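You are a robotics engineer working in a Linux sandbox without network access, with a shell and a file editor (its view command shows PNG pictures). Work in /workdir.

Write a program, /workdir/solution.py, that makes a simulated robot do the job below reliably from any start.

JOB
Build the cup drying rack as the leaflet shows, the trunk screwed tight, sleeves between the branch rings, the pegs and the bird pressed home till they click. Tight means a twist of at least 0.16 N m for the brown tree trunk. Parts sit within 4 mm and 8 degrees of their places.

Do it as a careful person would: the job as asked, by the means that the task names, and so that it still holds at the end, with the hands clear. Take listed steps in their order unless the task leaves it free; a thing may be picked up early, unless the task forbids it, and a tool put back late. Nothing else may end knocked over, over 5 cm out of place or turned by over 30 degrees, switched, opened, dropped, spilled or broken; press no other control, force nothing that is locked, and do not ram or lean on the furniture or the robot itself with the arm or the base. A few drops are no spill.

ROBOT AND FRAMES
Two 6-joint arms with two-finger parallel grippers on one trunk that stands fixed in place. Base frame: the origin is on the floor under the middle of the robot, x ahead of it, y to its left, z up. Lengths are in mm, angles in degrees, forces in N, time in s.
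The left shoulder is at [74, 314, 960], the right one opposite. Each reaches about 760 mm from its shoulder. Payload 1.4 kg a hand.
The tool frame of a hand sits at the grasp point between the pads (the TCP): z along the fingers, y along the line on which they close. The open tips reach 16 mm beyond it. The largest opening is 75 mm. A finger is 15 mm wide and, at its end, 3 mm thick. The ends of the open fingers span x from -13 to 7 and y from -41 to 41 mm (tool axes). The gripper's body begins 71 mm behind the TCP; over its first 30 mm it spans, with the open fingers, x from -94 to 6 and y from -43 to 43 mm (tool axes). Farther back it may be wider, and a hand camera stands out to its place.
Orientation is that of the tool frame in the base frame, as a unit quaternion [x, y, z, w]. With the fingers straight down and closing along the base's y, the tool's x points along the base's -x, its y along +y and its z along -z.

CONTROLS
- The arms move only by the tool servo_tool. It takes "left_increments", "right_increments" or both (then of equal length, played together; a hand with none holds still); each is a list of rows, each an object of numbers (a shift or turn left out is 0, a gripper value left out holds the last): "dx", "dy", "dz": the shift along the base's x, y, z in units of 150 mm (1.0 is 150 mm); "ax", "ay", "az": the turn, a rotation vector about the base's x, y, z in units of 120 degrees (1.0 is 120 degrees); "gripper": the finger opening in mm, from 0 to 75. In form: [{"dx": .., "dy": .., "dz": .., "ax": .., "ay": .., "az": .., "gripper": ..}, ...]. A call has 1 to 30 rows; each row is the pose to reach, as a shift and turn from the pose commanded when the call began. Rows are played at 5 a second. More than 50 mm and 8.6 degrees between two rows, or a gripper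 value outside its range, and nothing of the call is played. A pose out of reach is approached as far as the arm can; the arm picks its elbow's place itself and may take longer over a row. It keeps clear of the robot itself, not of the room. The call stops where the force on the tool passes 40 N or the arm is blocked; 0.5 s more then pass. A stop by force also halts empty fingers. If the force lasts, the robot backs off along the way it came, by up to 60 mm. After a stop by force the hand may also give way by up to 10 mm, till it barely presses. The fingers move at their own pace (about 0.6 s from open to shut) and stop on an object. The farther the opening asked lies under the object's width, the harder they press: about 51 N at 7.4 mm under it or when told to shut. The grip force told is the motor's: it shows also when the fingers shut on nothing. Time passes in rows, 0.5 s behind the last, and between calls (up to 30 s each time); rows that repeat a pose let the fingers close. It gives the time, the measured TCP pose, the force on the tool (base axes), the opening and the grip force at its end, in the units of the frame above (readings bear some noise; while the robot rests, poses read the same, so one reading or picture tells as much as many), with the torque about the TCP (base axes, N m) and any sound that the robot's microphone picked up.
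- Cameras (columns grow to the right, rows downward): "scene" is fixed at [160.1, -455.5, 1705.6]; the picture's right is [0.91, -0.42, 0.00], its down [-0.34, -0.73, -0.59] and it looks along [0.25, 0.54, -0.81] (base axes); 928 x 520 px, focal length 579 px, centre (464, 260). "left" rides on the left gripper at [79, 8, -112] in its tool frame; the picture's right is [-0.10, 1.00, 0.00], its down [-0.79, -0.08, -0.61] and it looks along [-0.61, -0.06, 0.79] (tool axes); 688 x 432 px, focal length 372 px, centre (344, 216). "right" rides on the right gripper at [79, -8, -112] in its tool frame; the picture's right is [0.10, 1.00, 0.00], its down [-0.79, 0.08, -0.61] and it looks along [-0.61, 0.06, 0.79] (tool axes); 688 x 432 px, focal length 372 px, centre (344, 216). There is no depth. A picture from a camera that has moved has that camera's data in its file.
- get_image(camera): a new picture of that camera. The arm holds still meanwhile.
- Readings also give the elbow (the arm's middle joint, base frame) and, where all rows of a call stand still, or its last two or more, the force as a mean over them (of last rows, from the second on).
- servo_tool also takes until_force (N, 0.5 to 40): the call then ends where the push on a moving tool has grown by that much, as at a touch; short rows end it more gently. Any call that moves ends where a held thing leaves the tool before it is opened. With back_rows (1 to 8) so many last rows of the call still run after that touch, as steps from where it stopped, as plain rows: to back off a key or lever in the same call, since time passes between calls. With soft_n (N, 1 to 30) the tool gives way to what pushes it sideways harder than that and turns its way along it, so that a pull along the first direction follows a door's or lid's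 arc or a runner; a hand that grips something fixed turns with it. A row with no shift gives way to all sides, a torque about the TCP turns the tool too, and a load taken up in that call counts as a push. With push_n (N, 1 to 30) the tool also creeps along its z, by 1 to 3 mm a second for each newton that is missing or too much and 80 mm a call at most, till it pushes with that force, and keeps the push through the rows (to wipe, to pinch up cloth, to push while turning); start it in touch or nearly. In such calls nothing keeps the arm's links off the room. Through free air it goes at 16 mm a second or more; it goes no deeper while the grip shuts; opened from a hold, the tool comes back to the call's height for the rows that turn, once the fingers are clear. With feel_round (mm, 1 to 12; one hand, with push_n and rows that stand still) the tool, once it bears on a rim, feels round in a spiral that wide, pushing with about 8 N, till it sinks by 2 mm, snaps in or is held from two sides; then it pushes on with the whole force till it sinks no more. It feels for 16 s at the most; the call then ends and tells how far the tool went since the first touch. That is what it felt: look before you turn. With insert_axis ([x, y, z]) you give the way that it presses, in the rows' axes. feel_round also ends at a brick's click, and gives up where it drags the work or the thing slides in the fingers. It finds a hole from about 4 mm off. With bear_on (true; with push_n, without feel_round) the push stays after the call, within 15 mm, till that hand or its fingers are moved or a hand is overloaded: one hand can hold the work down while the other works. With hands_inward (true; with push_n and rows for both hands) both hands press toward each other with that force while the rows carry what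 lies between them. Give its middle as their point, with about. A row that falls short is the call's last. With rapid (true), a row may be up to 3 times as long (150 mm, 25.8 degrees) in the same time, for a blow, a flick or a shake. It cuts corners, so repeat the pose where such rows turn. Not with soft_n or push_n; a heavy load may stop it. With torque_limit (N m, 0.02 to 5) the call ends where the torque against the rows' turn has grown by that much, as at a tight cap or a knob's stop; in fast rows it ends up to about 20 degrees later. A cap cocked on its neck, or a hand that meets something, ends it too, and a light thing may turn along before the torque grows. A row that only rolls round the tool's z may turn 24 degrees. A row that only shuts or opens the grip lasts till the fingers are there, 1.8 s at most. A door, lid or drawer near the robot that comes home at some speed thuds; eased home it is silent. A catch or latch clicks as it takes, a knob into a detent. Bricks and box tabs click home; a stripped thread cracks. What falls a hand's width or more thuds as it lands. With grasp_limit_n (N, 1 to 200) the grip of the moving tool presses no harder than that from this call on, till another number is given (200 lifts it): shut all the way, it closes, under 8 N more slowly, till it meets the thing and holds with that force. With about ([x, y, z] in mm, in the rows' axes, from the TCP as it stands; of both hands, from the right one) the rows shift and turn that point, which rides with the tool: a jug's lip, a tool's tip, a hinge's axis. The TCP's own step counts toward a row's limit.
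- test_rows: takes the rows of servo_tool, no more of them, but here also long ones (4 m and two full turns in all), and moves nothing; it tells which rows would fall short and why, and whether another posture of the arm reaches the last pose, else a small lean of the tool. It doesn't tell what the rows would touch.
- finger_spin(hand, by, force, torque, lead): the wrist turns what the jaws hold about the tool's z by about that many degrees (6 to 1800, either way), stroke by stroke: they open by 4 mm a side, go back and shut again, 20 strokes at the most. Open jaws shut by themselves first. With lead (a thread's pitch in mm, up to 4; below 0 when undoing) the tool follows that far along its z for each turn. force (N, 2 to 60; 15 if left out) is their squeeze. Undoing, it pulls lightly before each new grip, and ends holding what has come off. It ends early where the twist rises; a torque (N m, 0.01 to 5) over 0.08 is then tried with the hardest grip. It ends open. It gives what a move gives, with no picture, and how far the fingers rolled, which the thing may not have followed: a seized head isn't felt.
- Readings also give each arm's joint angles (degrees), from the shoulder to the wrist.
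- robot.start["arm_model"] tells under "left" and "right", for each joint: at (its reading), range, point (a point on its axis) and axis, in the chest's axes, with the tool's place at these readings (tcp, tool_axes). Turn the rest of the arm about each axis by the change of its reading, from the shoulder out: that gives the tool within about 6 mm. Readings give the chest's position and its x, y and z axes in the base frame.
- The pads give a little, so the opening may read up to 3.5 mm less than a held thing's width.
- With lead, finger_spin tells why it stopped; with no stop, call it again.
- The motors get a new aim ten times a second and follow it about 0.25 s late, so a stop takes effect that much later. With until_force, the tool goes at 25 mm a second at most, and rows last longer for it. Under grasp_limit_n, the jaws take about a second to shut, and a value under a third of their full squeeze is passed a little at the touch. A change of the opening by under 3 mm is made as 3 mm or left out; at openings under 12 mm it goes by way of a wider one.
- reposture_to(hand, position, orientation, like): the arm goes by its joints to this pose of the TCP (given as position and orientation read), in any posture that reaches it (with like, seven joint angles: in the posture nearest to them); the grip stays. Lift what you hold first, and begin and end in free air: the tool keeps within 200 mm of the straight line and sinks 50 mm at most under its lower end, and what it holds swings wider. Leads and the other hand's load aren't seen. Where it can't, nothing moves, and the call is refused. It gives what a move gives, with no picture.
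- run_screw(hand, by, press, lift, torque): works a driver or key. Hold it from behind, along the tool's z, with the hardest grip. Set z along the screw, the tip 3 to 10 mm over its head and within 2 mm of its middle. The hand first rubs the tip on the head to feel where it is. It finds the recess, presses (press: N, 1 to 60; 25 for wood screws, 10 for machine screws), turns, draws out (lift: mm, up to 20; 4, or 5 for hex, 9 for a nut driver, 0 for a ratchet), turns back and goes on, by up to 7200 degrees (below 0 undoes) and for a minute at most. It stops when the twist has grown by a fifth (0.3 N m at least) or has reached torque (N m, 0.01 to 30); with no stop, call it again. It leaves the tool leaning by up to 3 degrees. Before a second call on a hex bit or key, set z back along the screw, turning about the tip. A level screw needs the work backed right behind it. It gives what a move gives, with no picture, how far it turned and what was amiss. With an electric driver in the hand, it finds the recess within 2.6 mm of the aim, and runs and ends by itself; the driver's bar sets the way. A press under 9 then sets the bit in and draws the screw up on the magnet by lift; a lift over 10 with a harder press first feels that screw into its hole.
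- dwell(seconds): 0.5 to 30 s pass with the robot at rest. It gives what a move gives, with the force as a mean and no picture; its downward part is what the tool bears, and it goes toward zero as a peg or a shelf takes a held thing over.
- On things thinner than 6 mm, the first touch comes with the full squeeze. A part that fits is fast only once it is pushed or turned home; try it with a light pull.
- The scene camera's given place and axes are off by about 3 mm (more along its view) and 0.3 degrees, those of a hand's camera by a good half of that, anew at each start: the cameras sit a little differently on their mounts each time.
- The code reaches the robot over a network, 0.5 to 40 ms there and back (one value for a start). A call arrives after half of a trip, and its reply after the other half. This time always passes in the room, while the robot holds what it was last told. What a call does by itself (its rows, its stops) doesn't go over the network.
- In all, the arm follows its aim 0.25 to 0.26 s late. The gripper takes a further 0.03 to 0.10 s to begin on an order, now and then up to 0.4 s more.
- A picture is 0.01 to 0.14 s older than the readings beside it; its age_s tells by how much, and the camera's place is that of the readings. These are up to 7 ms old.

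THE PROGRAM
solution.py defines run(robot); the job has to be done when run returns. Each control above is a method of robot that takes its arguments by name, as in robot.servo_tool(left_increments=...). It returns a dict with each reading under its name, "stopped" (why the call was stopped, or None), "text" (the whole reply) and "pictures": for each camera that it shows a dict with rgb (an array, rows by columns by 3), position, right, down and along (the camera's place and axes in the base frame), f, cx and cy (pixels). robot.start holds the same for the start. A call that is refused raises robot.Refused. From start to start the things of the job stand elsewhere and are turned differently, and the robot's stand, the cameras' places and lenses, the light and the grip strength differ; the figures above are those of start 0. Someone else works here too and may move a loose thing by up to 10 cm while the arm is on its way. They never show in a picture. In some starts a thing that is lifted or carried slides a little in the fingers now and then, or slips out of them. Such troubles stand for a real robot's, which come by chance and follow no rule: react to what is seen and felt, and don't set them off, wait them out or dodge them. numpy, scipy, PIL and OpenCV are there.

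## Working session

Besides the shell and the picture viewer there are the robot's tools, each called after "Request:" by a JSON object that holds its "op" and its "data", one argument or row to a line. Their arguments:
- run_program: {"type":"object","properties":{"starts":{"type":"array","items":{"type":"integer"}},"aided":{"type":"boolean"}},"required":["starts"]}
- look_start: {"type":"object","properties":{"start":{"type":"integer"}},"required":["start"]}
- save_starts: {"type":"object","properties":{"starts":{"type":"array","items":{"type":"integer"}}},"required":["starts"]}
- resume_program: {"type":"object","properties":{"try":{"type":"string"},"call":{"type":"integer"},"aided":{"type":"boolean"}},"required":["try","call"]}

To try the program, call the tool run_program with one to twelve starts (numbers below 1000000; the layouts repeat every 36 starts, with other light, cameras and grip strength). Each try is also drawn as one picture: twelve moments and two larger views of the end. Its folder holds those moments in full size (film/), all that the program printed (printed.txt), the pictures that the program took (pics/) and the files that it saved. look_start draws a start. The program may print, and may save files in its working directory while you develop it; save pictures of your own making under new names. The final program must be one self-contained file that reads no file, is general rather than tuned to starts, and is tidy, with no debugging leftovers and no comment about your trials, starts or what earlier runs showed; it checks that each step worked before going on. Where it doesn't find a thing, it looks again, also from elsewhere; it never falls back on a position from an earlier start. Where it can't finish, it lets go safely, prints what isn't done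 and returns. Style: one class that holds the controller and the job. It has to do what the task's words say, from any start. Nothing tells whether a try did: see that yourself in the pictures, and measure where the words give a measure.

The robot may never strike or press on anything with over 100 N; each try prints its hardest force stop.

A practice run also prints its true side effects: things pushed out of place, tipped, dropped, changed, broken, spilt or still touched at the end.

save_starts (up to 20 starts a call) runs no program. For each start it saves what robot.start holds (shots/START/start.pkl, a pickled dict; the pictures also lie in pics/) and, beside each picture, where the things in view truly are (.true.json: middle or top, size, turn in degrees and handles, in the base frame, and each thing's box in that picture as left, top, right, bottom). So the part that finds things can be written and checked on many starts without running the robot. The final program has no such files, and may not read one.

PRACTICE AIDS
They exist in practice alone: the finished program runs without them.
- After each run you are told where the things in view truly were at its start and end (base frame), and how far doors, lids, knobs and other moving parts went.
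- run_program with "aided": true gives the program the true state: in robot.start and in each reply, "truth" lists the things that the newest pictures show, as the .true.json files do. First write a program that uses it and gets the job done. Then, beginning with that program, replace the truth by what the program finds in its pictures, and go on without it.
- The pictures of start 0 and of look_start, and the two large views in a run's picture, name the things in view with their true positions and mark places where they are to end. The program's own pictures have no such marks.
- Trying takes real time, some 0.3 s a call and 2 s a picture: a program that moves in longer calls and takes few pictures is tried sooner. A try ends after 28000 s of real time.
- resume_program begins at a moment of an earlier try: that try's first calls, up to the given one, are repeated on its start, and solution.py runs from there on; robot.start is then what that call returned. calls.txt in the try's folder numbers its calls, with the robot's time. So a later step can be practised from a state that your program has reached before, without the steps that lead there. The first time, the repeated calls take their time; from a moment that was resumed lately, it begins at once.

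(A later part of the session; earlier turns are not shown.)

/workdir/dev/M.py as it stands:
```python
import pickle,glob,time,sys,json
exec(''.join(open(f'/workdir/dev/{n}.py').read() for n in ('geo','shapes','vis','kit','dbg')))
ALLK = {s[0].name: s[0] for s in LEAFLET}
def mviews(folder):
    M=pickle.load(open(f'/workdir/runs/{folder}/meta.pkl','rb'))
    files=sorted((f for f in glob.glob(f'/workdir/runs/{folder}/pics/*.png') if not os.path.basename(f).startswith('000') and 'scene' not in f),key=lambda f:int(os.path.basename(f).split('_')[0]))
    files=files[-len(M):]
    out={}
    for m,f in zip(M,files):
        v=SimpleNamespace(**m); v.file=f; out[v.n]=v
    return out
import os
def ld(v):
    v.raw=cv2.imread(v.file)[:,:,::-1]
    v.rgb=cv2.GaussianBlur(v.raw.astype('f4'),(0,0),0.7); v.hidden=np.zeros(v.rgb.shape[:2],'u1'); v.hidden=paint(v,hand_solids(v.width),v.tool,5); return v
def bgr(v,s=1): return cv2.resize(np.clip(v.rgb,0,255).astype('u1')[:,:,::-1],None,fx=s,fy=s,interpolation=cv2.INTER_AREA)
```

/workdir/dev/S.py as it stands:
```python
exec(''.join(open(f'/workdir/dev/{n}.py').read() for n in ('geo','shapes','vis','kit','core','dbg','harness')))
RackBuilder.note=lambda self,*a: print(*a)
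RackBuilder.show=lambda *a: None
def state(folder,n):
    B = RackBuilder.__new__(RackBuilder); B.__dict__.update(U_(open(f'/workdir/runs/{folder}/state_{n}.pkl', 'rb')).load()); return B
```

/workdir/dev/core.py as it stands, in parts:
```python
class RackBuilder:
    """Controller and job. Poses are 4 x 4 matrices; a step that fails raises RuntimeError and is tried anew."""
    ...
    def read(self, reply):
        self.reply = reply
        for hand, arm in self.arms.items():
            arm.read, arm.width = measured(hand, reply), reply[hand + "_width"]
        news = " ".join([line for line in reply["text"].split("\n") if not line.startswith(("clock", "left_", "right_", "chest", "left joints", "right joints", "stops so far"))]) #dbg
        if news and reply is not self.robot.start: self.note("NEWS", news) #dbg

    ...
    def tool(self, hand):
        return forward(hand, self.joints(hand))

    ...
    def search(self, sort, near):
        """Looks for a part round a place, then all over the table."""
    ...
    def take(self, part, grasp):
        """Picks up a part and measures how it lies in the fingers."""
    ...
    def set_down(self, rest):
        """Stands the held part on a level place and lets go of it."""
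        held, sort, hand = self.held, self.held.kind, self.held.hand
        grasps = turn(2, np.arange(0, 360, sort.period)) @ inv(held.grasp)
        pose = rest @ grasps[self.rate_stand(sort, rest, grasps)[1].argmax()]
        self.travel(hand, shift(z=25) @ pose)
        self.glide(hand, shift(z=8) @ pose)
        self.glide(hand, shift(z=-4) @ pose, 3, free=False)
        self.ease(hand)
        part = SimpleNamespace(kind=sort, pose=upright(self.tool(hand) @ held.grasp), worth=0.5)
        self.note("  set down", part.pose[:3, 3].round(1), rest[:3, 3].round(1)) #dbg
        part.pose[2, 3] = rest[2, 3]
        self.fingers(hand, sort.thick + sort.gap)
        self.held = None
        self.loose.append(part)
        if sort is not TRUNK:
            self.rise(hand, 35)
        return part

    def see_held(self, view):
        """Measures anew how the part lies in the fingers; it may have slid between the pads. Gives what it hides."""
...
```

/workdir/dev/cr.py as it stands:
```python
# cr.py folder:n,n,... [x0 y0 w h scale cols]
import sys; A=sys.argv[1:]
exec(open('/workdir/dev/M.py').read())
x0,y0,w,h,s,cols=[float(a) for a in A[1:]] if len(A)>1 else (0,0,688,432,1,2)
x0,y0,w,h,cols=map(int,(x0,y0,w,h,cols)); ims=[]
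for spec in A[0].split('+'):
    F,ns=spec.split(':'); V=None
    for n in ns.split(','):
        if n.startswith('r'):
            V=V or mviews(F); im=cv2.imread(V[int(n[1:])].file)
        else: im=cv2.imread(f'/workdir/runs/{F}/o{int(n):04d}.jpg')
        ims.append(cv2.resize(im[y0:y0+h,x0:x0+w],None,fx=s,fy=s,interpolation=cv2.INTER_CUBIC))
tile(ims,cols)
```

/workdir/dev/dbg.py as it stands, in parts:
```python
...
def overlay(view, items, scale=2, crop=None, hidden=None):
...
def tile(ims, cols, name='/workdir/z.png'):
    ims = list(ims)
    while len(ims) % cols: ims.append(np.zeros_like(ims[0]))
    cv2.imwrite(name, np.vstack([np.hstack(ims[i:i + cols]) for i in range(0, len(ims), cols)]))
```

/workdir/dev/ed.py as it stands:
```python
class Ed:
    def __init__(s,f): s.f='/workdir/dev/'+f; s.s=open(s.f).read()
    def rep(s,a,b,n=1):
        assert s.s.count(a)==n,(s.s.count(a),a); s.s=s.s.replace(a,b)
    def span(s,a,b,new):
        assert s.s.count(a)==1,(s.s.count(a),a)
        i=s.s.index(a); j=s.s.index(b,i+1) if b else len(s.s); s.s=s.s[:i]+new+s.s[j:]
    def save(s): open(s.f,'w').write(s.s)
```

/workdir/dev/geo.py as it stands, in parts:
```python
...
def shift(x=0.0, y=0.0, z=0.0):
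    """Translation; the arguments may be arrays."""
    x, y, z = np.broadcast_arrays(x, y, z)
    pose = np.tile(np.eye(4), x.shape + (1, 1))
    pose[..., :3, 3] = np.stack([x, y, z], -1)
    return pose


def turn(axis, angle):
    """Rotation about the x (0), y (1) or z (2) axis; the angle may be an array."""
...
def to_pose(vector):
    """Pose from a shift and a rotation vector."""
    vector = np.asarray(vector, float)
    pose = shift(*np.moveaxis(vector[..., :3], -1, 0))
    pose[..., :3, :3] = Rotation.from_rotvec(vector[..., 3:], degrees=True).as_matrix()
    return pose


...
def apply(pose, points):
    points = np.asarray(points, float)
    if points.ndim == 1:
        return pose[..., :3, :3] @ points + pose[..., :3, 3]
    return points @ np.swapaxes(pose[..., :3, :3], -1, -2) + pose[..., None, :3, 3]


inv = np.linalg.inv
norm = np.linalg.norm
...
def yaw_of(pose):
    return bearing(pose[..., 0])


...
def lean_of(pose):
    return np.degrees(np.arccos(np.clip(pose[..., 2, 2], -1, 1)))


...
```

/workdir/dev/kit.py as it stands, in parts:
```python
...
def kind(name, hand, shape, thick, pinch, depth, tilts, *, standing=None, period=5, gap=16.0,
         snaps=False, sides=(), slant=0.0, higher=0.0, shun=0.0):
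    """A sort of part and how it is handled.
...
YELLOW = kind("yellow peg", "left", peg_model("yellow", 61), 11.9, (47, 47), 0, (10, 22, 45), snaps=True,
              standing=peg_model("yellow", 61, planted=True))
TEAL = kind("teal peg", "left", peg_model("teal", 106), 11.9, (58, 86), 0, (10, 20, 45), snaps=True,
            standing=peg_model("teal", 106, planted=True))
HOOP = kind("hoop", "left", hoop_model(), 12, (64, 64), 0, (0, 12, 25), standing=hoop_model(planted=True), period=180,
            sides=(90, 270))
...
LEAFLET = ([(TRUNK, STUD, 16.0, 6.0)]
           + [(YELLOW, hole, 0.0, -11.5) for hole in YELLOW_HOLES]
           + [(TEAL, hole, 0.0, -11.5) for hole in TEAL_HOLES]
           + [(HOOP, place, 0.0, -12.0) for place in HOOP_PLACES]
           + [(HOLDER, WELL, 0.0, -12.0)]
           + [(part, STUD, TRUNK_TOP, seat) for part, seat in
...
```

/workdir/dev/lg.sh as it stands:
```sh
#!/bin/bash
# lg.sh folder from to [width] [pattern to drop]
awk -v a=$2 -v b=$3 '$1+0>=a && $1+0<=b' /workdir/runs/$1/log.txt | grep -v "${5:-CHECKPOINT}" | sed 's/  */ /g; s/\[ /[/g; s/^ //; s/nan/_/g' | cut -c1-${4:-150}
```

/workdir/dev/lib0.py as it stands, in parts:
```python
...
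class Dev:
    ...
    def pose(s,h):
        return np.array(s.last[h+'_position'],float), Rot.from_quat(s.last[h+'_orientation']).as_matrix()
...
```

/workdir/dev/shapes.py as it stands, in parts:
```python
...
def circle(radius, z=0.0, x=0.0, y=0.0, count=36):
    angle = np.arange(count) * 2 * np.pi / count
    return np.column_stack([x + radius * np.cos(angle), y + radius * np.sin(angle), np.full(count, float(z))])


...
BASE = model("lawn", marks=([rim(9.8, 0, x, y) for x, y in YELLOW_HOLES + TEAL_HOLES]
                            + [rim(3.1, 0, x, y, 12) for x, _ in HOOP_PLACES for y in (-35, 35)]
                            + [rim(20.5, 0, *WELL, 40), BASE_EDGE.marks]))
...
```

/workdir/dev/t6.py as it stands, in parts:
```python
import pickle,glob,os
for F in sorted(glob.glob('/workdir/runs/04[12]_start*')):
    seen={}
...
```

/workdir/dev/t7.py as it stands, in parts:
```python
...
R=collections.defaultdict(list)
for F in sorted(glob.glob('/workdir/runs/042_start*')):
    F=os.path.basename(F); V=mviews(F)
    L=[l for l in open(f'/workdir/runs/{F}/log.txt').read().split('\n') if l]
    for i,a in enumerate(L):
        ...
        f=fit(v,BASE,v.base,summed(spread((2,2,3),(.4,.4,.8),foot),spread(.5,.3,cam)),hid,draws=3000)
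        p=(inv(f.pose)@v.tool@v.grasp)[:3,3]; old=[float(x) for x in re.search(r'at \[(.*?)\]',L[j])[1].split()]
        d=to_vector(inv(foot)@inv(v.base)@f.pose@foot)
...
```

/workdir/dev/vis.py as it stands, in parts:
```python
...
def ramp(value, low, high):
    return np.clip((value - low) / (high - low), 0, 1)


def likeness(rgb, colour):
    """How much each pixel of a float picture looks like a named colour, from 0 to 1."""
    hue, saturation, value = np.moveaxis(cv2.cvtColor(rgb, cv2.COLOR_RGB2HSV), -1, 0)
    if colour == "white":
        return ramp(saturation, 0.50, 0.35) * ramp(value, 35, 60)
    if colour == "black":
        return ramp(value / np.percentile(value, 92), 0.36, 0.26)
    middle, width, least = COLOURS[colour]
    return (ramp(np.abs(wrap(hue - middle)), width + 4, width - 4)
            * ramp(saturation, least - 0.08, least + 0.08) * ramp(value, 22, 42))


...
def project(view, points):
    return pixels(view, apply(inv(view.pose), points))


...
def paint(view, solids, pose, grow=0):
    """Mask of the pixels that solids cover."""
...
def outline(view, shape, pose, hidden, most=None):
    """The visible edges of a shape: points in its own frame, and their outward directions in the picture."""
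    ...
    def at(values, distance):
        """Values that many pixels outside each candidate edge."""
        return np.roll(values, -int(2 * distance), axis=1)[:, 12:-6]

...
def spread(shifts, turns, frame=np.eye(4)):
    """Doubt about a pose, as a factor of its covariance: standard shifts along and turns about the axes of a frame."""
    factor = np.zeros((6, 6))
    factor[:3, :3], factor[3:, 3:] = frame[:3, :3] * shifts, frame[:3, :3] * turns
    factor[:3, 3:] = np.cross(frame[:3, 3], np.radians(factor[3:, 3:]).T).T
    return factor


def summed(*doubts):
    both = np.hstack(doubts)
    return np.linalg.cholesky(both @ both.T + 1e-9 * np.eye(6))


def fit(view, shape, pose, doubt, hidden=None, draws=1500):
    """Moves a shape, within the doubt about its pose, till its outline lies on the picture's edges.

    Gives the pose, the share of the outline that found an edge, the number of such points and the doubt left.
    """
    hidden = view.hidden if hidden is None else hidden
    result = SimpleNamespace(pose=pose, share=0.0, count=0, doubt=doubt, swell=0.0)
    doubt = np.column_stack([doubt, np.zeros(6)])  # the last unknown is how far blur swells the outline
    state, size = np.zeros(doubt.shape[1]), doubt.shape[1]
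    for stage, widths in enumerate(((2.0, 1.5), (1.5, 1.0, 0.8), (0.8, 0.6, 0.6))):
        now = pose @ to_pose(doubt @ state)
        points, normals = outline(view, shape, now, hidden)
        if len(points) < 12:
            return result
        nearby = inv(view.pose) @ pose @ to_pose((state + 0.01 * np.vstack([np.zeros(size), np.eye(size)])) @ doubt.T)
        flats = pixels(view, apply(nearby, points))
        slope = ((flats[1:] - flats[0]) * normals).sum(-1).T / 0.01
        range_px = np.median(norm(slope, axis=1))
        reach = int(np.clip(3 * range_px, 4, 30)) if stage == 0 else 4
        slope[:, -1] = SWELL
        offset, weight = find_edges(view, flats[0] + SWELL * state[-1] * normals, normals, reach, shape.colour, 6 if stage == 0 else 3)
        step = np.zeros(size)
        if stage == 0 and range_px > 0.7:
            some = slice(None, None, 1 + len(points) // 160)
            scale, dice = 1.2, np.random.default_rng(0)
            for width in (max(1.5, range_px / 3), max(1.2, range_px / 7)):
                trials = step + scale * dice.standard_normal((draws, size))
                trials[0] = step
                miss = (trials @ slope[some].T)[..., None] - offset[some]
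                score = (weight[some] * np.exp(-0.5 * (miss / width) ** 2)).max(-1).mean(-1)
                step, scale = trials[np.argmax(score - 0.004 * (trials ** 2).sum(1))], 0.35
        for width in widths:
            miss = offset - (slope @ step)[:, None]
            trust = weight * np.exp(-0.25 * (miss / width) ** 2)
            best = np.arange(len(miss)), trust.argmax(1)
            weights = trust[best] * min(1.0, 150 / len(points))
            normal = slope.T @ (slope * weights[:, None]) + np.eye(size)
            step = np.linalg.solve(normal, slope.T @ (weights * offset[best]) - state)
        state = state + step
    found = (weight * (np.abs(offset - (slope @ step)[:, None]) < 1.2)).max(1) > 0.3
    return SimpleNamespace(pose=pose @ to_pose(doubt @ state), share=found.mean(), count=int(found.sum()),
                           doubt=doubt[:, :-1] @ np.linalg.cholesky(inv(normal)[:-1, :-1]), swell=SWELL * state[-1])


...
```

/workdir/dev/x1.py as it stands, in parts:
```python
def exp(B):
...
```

```bash
cd /workdir; dev/lg.sh 042_start70 752 765 150 "lined\|CHECKPOINT"; dev/lg.sh 042_start52 455 509 130 "lined\|CHECKPOINT" | head -24; python3 dev/cr.py 042_start70:765,777,781,797+042_start52:513,518,528,r534 224 0 240 220 2 4
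```

```text
754 CHECK pink ring 0.87/222 [0.1 -0.2 -0.1] lean 0.4 yaw -0.5 click False base 1.00/23 tru 0.00/0 gre 0.90/84 sle 1.00/19 ora 0.97/174 sle 0.75/12 by
754 plan bird [263. -365. 749.] worth 14.1 margin 2.3
754 take bird [263. -365. 749.] tilt 15 z 19 [-17. 10. 149. 20. 15. 86.]
757 seen 0.95/96 [2.2 -0.3 -0.6 0.1 -0.5 -0.6]
762 grip 21.1 off [1.1 -2.5 0.6 0.7 0.1 -0.2] moved [-0.3 2.2 -0. ]
765 lifted held 0.69/38 w0.86 SLID by [3.2 0.6 -6.5 -7.5 11.4 20.2] sw -0.4
765 enter margin 4.2 [45. 15. 94. 43. 3. 18.]
455 at [-33.5 -5.2 5. ] lean 1.2 held 0.81/142 by [-1.3 0.7 0.7 0.4 1.2 -0.4] sw -0.2 base 0.99/198 by [0.7 0.2 -0.1 -0. -0. 0.2]
457 at [-30. -1.5 3.3] lean 1.3 held 0.84/150 by [1.2 2. -1. 1.2 -1.3 -0.1] sw -0.2 base 0.97/186 by [0.3 0.2 0.2 -0. 0. 0.1]
461 at [-32.2 -5.2 11. ] lean 1.2 held 0.79/141 by [-0.7 0.2 1.8 -0.2 0.9 0. ] sw -0.0 base 0.96/193 by [0. 0.2 0. -0. -0. 0. ]
463 dropped [-31.3 0.3 -1.5]
466 at [-34.3 -8.1 -8. ] lean 4.6 held 0.72/126 w0.88 SLID by [-2.7 -8.8 -6.2 -5. 1.6 -0.1] sw -1.0 base 0.92/179 by [-0.2 0.1 -0.
466 MISS hoop 2 True
471 at [-27.6 -1.1 5.5] lean 0.6 held 0.87/150 by [0.2 -0.9 -5.2 1.2 -0.2 -0. ] sw -0.9 base 0.99/196 by [-2.5 -0.2 -0.2 0.1 0.1 -
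477 at [-31.3 -3.3 4. ] lean 0.7 held 0.89/151 by [-0.2 -2.7 -4.7 -0.5 0. 0. ] sw -0.9 base 0.99/182 by [0.4 0.1 -0. 0. -0.1 -0.1]
482 dropped [-31.5 1.2 -2. ]
485 at [-31. 4.1 -1.1] lean 2.3 held 0.85/88 by [0.4 0.4 -3. 1.2 -0.2 -0.2] sw -0.1 base 0.97/162 by [0.8 -0.9 -0.8 0. 0. 0.1]
485 MISS hoop 3 True
490 at [-31.4 -5.7 7.7] lean 1.5 held 0.85/150 by [-0.7 -4.4 -6.2 -0.7 0.2 0.1] sw -0.8 base 0.95/184 by [0.1 -0.5 0.4 -0.2 -0. 0.
496 at [-30.7 -2.9 8.5] lean 1.0 held 0.89/152 by [-0.1 -2.3 -4.9 -0. -0. -0. ] sw -0.9 base 0.96/186 by [-0.3 0.6 -0.1 0.1 0. -0.
498 dropped [-30.7 4.3 -2.3]
501 at [-30.8 6. -0.7] lean 1.3 held 0.86/85 by [0.3 -0.9 -4.4 0.7 -0.1 -0.1] sw -0.1 base 0.97/160 by [0.8 -0.6 -1.2 0.1 -0. 0.1]
501 MISS hoop 4 True
506 at [-30.4 -4.2 5.3] lean 1.2 held 0.85/147 by [-0.6 -4.8 -6.8 -0.9 0.1 0.1] sw -0.8 base 0.95/185 by [-0.2 -0.1 -0.1 -0. -0. -
```

View /workdir/z.png

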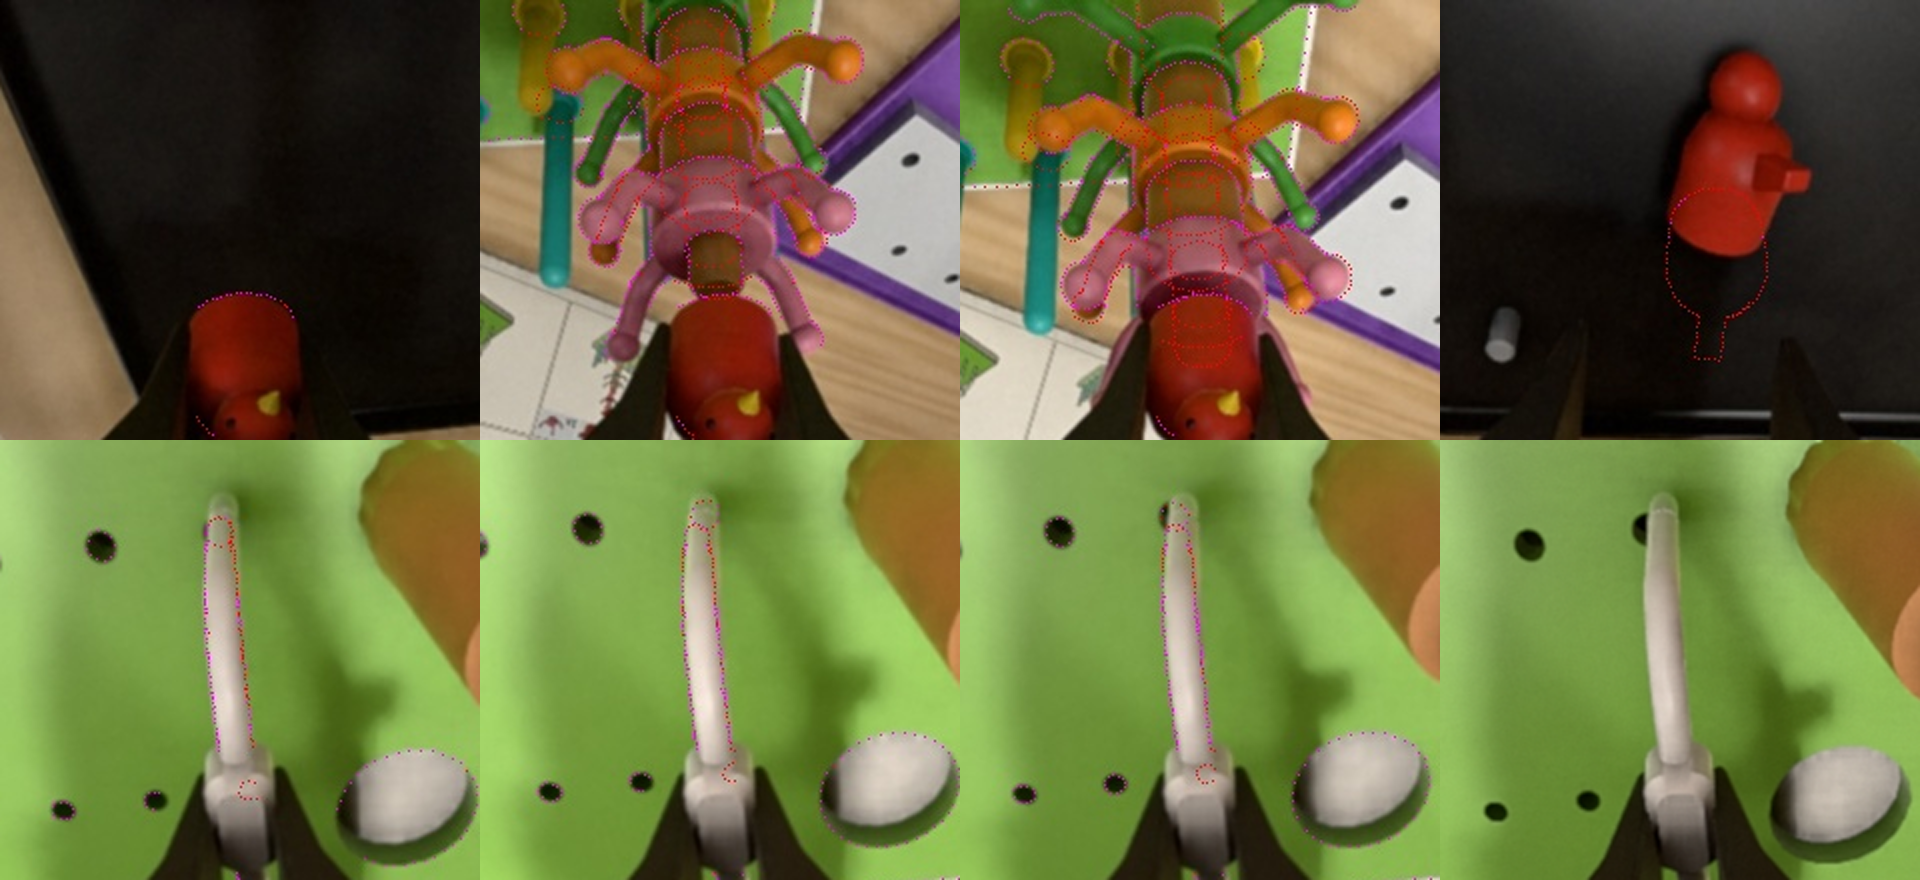

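```bash
cd /workdir/dev; cat > t8.py <<'E'
exec(open('M.py').read())
import re
ims=[]
for F in sorted(glob.glob('/workdir/runs/042_start*')):
    F=os.path.basename(F); V=mviews(F); N=sorted(V)
    L=[l for l in open(f'/workdir/runs/{F}/log.txt').read().split('\n') if l]
    for i,a in enumerate(L):
        if 'MISS hoop 0' in a:
            n=int(a.split()[0]); v=ld(V[n]); nx=V[N[N.index(n)+1]]
            g=V[n].grasp
            c=project(v,apply(v.tool@g,[(0,35,0),(0,-35,0)])); c=c[c[:,1].argmin()]
            im=cv2.getRectSubPix(v.raw[:,:,::-1].copy(),(60,60),(float(c[0]),float(c[1])+8)); im=cv2.resize(im,None,fx=5,fy=5,interpolation=cv2.INTER_CUBIC)
            P,_=outline(v,HOOP.shape,v.tool@g,v.hidden)
            for u in (project(v,apply(v.tool@g,P))-c-(0,8)+29.5+.5)*5: cv2.circle(im,(int(u[0]),int(u[1])),1,(0,0,255),-1)
            k=[b for b in L[i:] if 'IN hoop' in b][0]
            cv2.putText(im,'%s:%d a%s t%.0f'%(F[9:],n,k.split()[4],180-lean_of(inv(g))),(3,15),0,.5,(0,0,0),2); ims.append(im)
            print(F[9:],re.sub(' +',' ',L[i-1])[:100])
tile(ims,6)
E
python3 t8.py
```

```text
39  538 at [-31.4 -1. 1.1] lean 0.3 held 0.96/170 by [-0.4 -0.2 -0.3 -0. 0.2 -0.5] sw -0.4 base 0.94/19
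46  493 at [-57.8 1.9 -1.6] lean 1.1 held 0.91/185 by [ 0.1 0.1 -0.1 0.1 -0.2 -0.1] sw -0.2 base 0.92/1
47  677 at [-31.1 -0.4 -0.4] lean 0.6 held 0.81/144 by [ 0.2 -0.2 -0.3 -0.1 -0.3 -0. ] sw -0.4 base 0.9
47  817 at [-30.3 -0.3 -0.1] lean 0.7 held 0.80/144 by [ 0.9 -0.1 -0.2 -0.1 -0.9 0.3] sw -0.3 base 0.99
47  928 at [-112.7 -2.1 0.3] lean 0.5 held 0.88/162 by [ 0.7 0.5 0.6 0.3 -0.5 0.3] sw -0.1 base 0.93/69
52  434 at [-31.2 0.6 0.7] lean 0.2 held 0.76/133 by [ 0.3 -1.1 1.7 -1.4 -0.1 0.4] sw -0.1 base 0.98/17
52  610 at [-87. 2.5 -2.1] lean 1.6 held 0.89/99 by [ 0.7 2.6 1.5 0.9 -0.5 -0.1] sw 0.2 base 0.98/102 b
53  538 at [-31.4 -1.1 0.5] lean 0.6 held 0.82/147 by [ 0.2 -0.6 0.8 -0.7 -0.2 0. ] sw -0.4 base 0.95/1
53  644 at [-113.9 -6.4 -17.3] lean 1.8 held 0.82/92 w0.95 SLID by [-0.6 -4.8 -3.7 -2.2 0.3 0. ] sw -0.
58  471 at [-31.8 -0.8 0.8] lean 0.6 held 0.89/160 by [-0.3 0.1 -0. 0.1 0.3 0.1] sw -0.8 base 0.96/184 
68  538 at [-85.5 -2. 0.5] lean 0.5 held 0.92/169 by [ 0.2 -1.2 -0.8 -0.4 -0.2 0.1] sw -0.3 base 0.96/1
69  470 at [-32.3 -0.7 0.7] lean 0.6 held 0.93/167 by [-1. -0.8 0.2 -0.4 0.4 -1.2] sw -0.2 base 0.98/18
```

View /workdir/z.png

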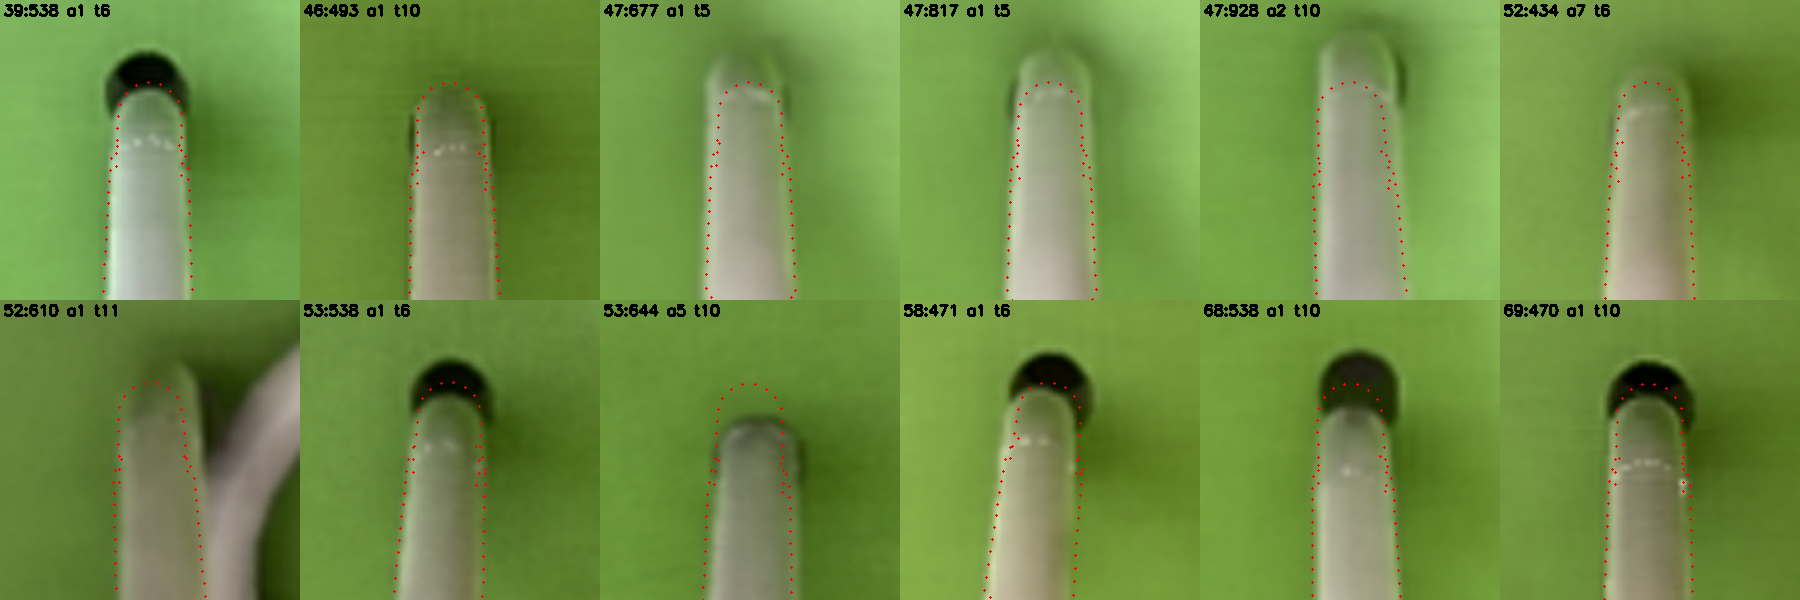

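```bash
cd /workdir; for s in 47 52; do grep -E "take hoop" -A3 runs/042_start$s/log.txt | grep -v "^--" | sed 's/  */ /g' | cut -c1-110 | head -8; done; a=$(grep -A3 "take hoop" runs/042_start47/log.txt | grep -E "seen|lifted" | head -2 | awk '{printf "%s,",$1}'); b=$(grep -A3 "take hoop" runs/042_start52/log.txt | grep -E "seen|lifted" | head -2 | awk '{printf "%s,",$1}'); python3 dev/cr.py 042_start47:${a%,}+042_start52:${b%,} 280 0 150 300 3 4
```

```text
 654 take hoop [445. 335. 750.] tilt 5 z 64 [ 5. 38. 92. 45. 0. 3.]
 657 seen 0.62/145 [ 5. 0.5 -0.7 0. -1.1 1.5]
 661 grip 11.1 off [ 0.5 -1. 0.3 -0.1 -0.1 0.2] moved [0.1 0.2 0.2]
 664 lifted held 0.81/144 w0.81 by [ 0.9 1.4 -2.1 1.1 0.4 0.3] sw -0.8
 835 take hoop [439. 375. 749.] tilt 10 z 64 [11. 34. 99. 38. 2. 9.]
 835 route 4 lack -4 gap 40 [10. 18.] tried 35
 839 seen 0.87/198 [ 3.1 -0.3 -0.5 0.1 -0.7 1. ]
 842 grip 11.1 off [ 0.3 -0.1 -0.5 0. -0. 0.1] moved [ 0.2 -0. 0.1]
 407 take hoop [356. 252. 749.] tilt 5 z 64 [ -9. 22. 118. 35. -1. -6.]
 410 seen 0.71/161 [ 3. 2. -0.3 0.5 -1. 0.2]
 413 grip 11.0 off [ 0.9 -1.5 -0. 0.1 0. 0.1] moved [0.2 0.4 0.4]
 416 lifted held 0.77/137 w0.77 by [ 1.1 1.7 -1.8 1.1 -0.9 -0. ] sw -0.9
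 556 take hoop [354. 213. 749.] tilt 10 z 64 [-16. 19. 122. 30. -2. -13.]
 558 seen 0.83/184 [ 2.1 2.1 -1.8 0.3 -1.3 0.5]
 561 grip 11.0 off [ 1.2 0.4 -0. -0. 0.1 -0. ] moved [-0.4 0.1 0.2]
 564 lifted held 0.84/158 w0.84 by [-0.9 1.8 -0.6 1.1 1. -0.1] sw -0.5
```

View /workdir/z.png

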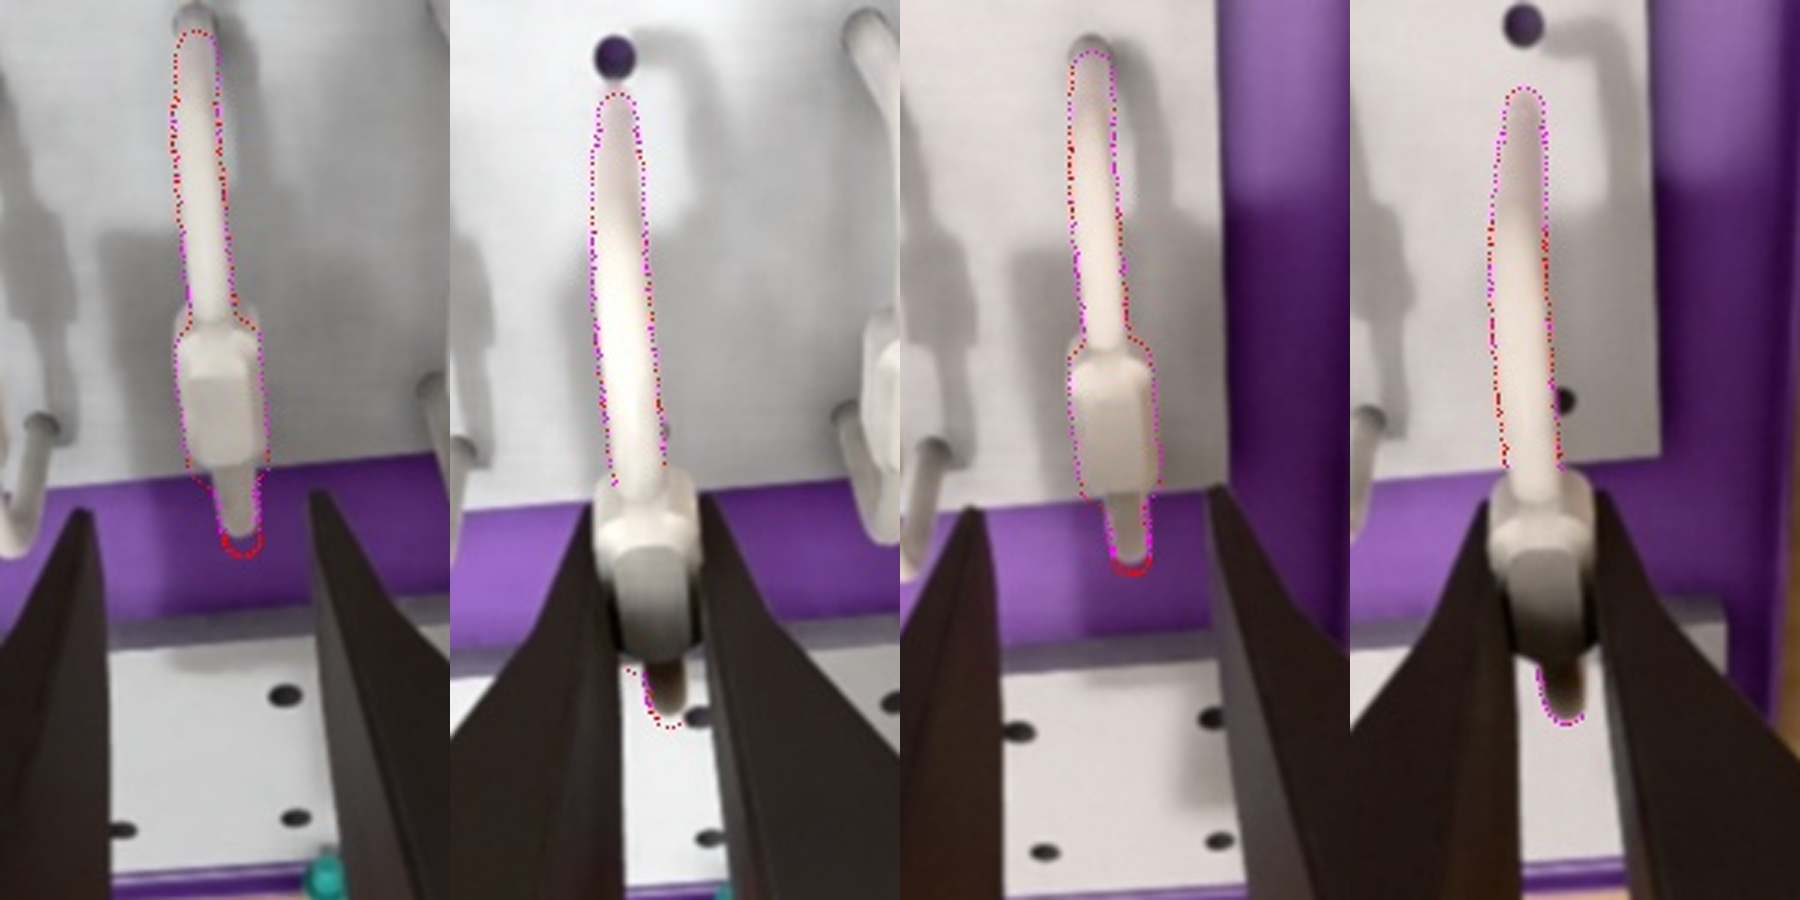

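```bash
cd /workdir/dev; cp vis.py vis_042.py; cat > b1.py <<'E'
# builds a benchmark of takes: views, priors and the true foot from the picture in which the part is in
exec(open('S.py').read()); _m=open('M.py').read(); exec(_m[_m.index('def mviews'):])
import re
out=[]
for F in sorted(glob.glob('/workdir/runs/04[12]_start*')):
    F=os.path.basename(F); V=mviews(F)
    L=[l for l in open(f'/workdir/runs/{F}/log.txt').read().split('\n') if l]; cp=None
    for i,a in enumerate(L):
        if 'CHECKPOINT' in a: cp=int(a.split()[0])
        m=re.match(r' *\d+ take (hoop|teal peg|yellow peg|bird|sleeve) \[(.*?)\]',a)
        if not m: continue
        j=i+1
        while j<len(L) and not any(w in L[j] for w in ('TROUBLE','CHECK ',' take ')): j+=1
        seg=L[i:j]; K=ALLK[m[1]]
        if not any('lifted' in s for s in seg) or any('set down' in s for s in seg): continue
        B=state(F,cp); p=np.array([float(x) for x in m[2].split()])
        part=min([q for q in B.loose if q.kind is K],key=lambda q:norm(q.pose[:3,3]-p),default=None)
        if part is None or norm(part.pose[:3,3]-p)>1.5: continue
        s=[s for s in seg if ' seen ' in s][0]; d=np.array([float(x) for x in re.search(r'\[(.*?)\]',s)[1].split()])
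        k=[k for k,s in enumerate(seg) if 'dropped' in s]
        if not k: continue
        hv=[int(s.split()[0]) for s in seg[:k[0]] if ' at [' in s or 'lifted' in s]
        r=SimpleNamespace(F=F,kind=K.name,take=V[int(s.split()[0])],prior=part.pose,old=part.pose@to_pose(d),held=[V[n] for n in hv],last=V[int([s for s in seg[k[0]:] if ' at [' in s][0].split()[0])].grasp,
            misses=sum('MISS' in s for s in seg),good=j<len(L) and 'CHECK ' in L[j] and 'CHECK hoop 0.0' not in L[j],foot=None,slid=any('SLID' in s for s in seg),pinch=float(re.search(r'z (\d+)',a)[1]))
        if r.good and K in (HOOP,TEAL,YELLOW):
            n=int([s for s in seg if ' at [' in s][-1].split()[0]); v=ld(SimpleNamespace(**vars(V[n])))
            hid=v.hidden|paint(v,K.shape.solids,v.tool@v.grasp,3)
            for nm,s in v.seated: hid|=paint(v,ALLK[nm].standing.solids,v.base@s,4)
            foot=inv(v.base)@v.tool@v.grasp; cam=inv(v.base)@v.pose
            f=fit(v,BASE,v.base,summed(spread((2,2,3),(.4,.4,.8),foot),spread(.5,.3,cam)),hid,draws=3000)
            if f.share>.9: r.foot=inv(v.tool)@f.pose@shift(*LEAFLET[len(v.seated)][1],0); r.intool=v.tool
        out.append(r)
pickle.dump(out,open('bench.pkl','wb')); print(len(out))
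E
time python3 b1.py
cat > b2.py <<'E'
import sys,collections
exec(open('M.py').read())
from multiprocessing import Pool
exec(open(sys.argv[1]).read())
R=pickle.load(open('bench.pkl','rb'))
def one(r):
    K=ALLK[r.kind]; v=ld(SimpleNamespace(**vars(r.take))); t0=time.time()
    f=take_fit(v,K,r.prior)
    g=r.held[0].grasp@inv(r.old)@f.pose; g[1,3]-=apply(g,r.pinch*Z)[1]
    H=SimpleNamespace(kind=K,hand=K.hand,grasp=g,prior=g,share=1.0,bias=np.zeros(3),doubt=summed(f.doubt,spread((0.5,1.5,0.5),(1.2,0.5,1.5),inv(g))))
    sh=[]
    for u in r.held:
        u=ld(SimpleNamespace(**vars(u))); seated=[SimpleNamespace(kind=ALLK[n],seat=s) for n,s in u.seated]
        sh.append(held_fit(u,H,seated))
    e=np.full(2,np.nan)
    if r.foot is not None:
        p=inv(r.foot)@H.grasp; e=(turn(2,-yaw_of(inv(r.foot)))[:3,:3]@p[:3,3])[:2]
    return r.kind,r.F[2:3]+r.F[9:]+':%d'%r.take.n,f.share,sh[-1],e,r.misses,time.time()-t0,f.pose,H.grasp
sel=[r for r in R if r.kind.split()[0] in sys.argv[2].split(',')]
O=Pool(2).map(one,sel); pickle.dump((sel,O),open('b2out.pkl','wb'))
for k in sorted({o[0] for o in O}):
    o=[x for x in O if x[0]==k]; e=np.array([x[4] for x in o]); ok=~np.isnan(e[:,0])
    print(k,len(o),'take share',np.percentile([x[2] for x in o],[0,10,50]).round(2),'held',np.percentile([x[3] for x in o],[0,10,50]).round(2),'t %.1f'%np.mean([x[6] for x in o]))
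    if ok.any():
        print('   err x mean %.2f sd %.2f'%(e[ok,0].mean(),e[ok,0].std()),'|x|',np.percentile(abs(e[ok,0]-np.median(e[ok,0])),[50,80,90,97]).round(1),'y sd %.2f'%e[ok,1].std(),'worst',[(x[1],round(x[4][0],1),x[5]) for x in sorted((x for x in o if not np.isnan(x[4][0])),key=lambda x:-abs(x[4][0]))[:6]])
E
cat > m0.py <<'E'
exec(open('core.py').read())
RackBuilder.note=lambda *a:None
def mk(u,H,seated):
    B=RackBuilder.__new__(RackBuilder); B.held=H; B.seated=seated; B.base=u.base; B.arms={H.hand:SimpleNamespace(width=u.width)}; return B
def take_fit(v,sort,pose): return fit(v, sort.standing, pose, spread((4, 4, 1.2), (0.6, 0.6, min(4, sort.period / 30))), draws=3000)
def held_fit(u,H,seated):
    B=mk(u,H,seated); B.see_held(u); import re; return max(map(float,re.findall(r'(?:held |w)([01]\.\d\d)',B.text2)))
E
time python3 b2.py m0.py hoop,teal,yellow
```

```text
322
hoop 88 take share [0.62 0.71 0.81] held [0.76 0.85 0.91] t 1.7
   err x mean 1.05 sd 0.78 |x| [0.4 0.8 1.  2.3] y sd 0.39 worst [('162:425', np.float64(3.7), 2), ('164:438', np.float64(3.6), 1), ('268:517', np.float64(3.0), 1), ('247:904', np.float64(-2.6), 2), ('145:398', np.float64(2.4), 1), ('164:410', np.float64(2.1), 0)]
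teal peg 87 take share [0.71 0.83 0.97] held [0.85 0.89 0.93] t 0.9
   err x mean 0.46 sd 1.14 |x| [0.5 0.9 1.6 3.4] y sd 0.29 worst [('247:542', np.float64(-4.5), 0), ('253:393', np.float64(-3.9), 0), ('139:375', np.float64(-3.2), 0), ('269:335', np.float64(2.3), 1), ('258:336', np.float64(1.9), 2), ('155:343', np.float64(-1.9), 1)]
yellow peg 90 take share [0.93 0.98 1.  ] held [0.85 0.92 0.95] t 0.4
   err x mean 0.44 sd 0.62 |x| [0.2 0.7 0.9 1.4] y sd 0.12 worst [('253:259', np.float64(-2.6), 1), ('169:160', np.float64(2.0), 0), ('269:200', np.float64(1.8), 0), ('169:190', np.float64(1.8), 0), ('269:168', np.float64(1.5), 0), ('269:230', np.float64(1.4), 1)]
real	0m19.051s
user	0m36.097s
sys	0m0.804s

real	2m19.604s
user	4m29.325s
sys	0m3.378s
```

```bash
cd /workdir/dev; cat > e2.py <<'E'
exec(open('ed.py').read())
e=Ed('vis.py')
e.span('            some = slice(None','        for width in widths:','''            some = slice(None, None, 1 + len(points) // 160)
            step = best_guess(slope[some], offset[some], weight[some] * rarity(normals[some])[:, None], range_px, draws)
''')
e.rep('''def fit(view, shape''','''def rarity(normals):
    """Weights, one in all, under which the ends of a long outline count for nearly as much as its sides."""
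    weights = 1 / np.sqrt((normals @ normals.T > 0.92).sum(1))
    return weights / weights.sum()


def best_guess(slope, offset, weight, range_px, draws):
    """The state that brings most of an outline onto edges. Each round draws its guesses like the best of the last."""
    slope, offset, weight = (np.float32(values) for values in (slope, offset, weight))
    dice, size = np.random.default_rng(0), slope.shape[1]
    trials = 1.3 * dice.standard_normal((draws, size))
    trials[0] = 0
    for width in np.geomspace(max(1.5, range_px / 3), 1.2, 4):
        miss = (np.float32(trials) @ slope.T)[..., None] - offset
        score = (weight * np.exp(-0.5 * (miss / np.float32(width)) ** 2)).max(-1).sum(-1) - 0.005 * (trials ** 2).sum(1)
        best = trials[np.argsort(-score)[:24]]
        factor = np.linalg.cholesky(0.5 * np.cov(best.T) + 0.002 * np.eye(size))
        trials = np.vstack([best, best[dice.integers(12, size=draws // 2)] + dice.standard_normal((draws // 2, size)) @ factor.T])
    return best[0]


def fit(view, shape''')
e.rep("share=0.0, count=0, doubt=doubt","share=0.0, score=0.0, count=0, doubt=doubt")
e.rep("share=found.mean(), count=int(found.sum()),\n","share=found.mean(), count=int(found.sum()),\n                           score=found @ rarity(normals),\n")
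e.rep('''    if colour == "white":
        pale =''','''    if colour == "teal":  # between the fingers it looks black
        inner = np.maximum(inner, 0.8 * ramp(at(rgb, -2.5).max(-1), 36, 26))
    if colour == "white":
        pale =''')
e.save()
E
python3 e2.py; time python3 b2.py m0.py hoop,teal,yellow | sed 's/np.float64//g'
```

```text
hoop 88 take share [0.65 0.72 0.81] held [0.78 0.85 0.91] t 1.6
   err x mean 1.03 sd 0.80 |x| [0.3 0.7 1.1 2.3] y sd 0.40 worst [('162:425', (3.9), 2), ('164:438', (3.6), 1), ('239:520', (2.9), 1), ('258:448', (-2.8), 1), ('145:398', (2.3), 1), ('164:410', (2.2), 0)]
teal peg 87 take share [0.69 0.9  0.98] held [0.87 0.94 0.97] t 0.5
   err x mean 0.73 sd 0.72 |x| [0.4 0.8 1.2 1.7] y sd 0.28 worst [('269:335', (2.2), 1), ('138:309', (2.0), 0), ('155:343', (-2.0), 1), ('152:286', (1.8), 0), ('245:323', (1.8), 0), ('245:350', (1.7), 0)]
yellow peg 90 take share [0.93 0.98 0.99] held [0.85 0.92 0.96] t 0.4
   err x mean 0.43 sd 0.62 |x| [0.3 0.7 0.9 1.4] y sd 0.12 worst [('253:259', (-2.5), 1), ('169:160', (2.0), 0), ('269:200', (1.8), 0), ('169:190', (1.8), 0), ('269:168', (1.5), 0), ('269:230', (1.4), 1)]
real	1m52.722s
user	3m39.362s
sys	0m2.652s
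```

```bash
cd /workdir/dev; cat > b3.py <<'E'
exec(open('M.py').read())
sel,O=pickle.load(open('b2out.pkl','rb')); ims=[]; x0,y0,w,h,s=[int(a) for a in sys.argv[2:7]]
for key in sys.argv[1].split(','):
    r,o=[(r,o) for r,o in zip(sel,O) if o[1]==key][0]; K=ALLK[r.kind]
    for v,item in ((r.take,(K.standing,o[7])),(r.held[-1],(K.shape,r.held[-1].tool@o[8]))):
        im=overlay(ld(v),[item],s)[y0*s:(y0+h)*s,x0*s:(x0+w)*s].copy(); cv2.putText(im,'%s %.1f'%(key,o[4][0]),(3,15),0,.5,(0,0,0),2); ims.append(im)
tile(ims,int(sys.argv[7]))
E
python3 b3.py 162:425,164:438,239:520,258:448 315 0 76 270 3 8
```

```text
(no output)
```

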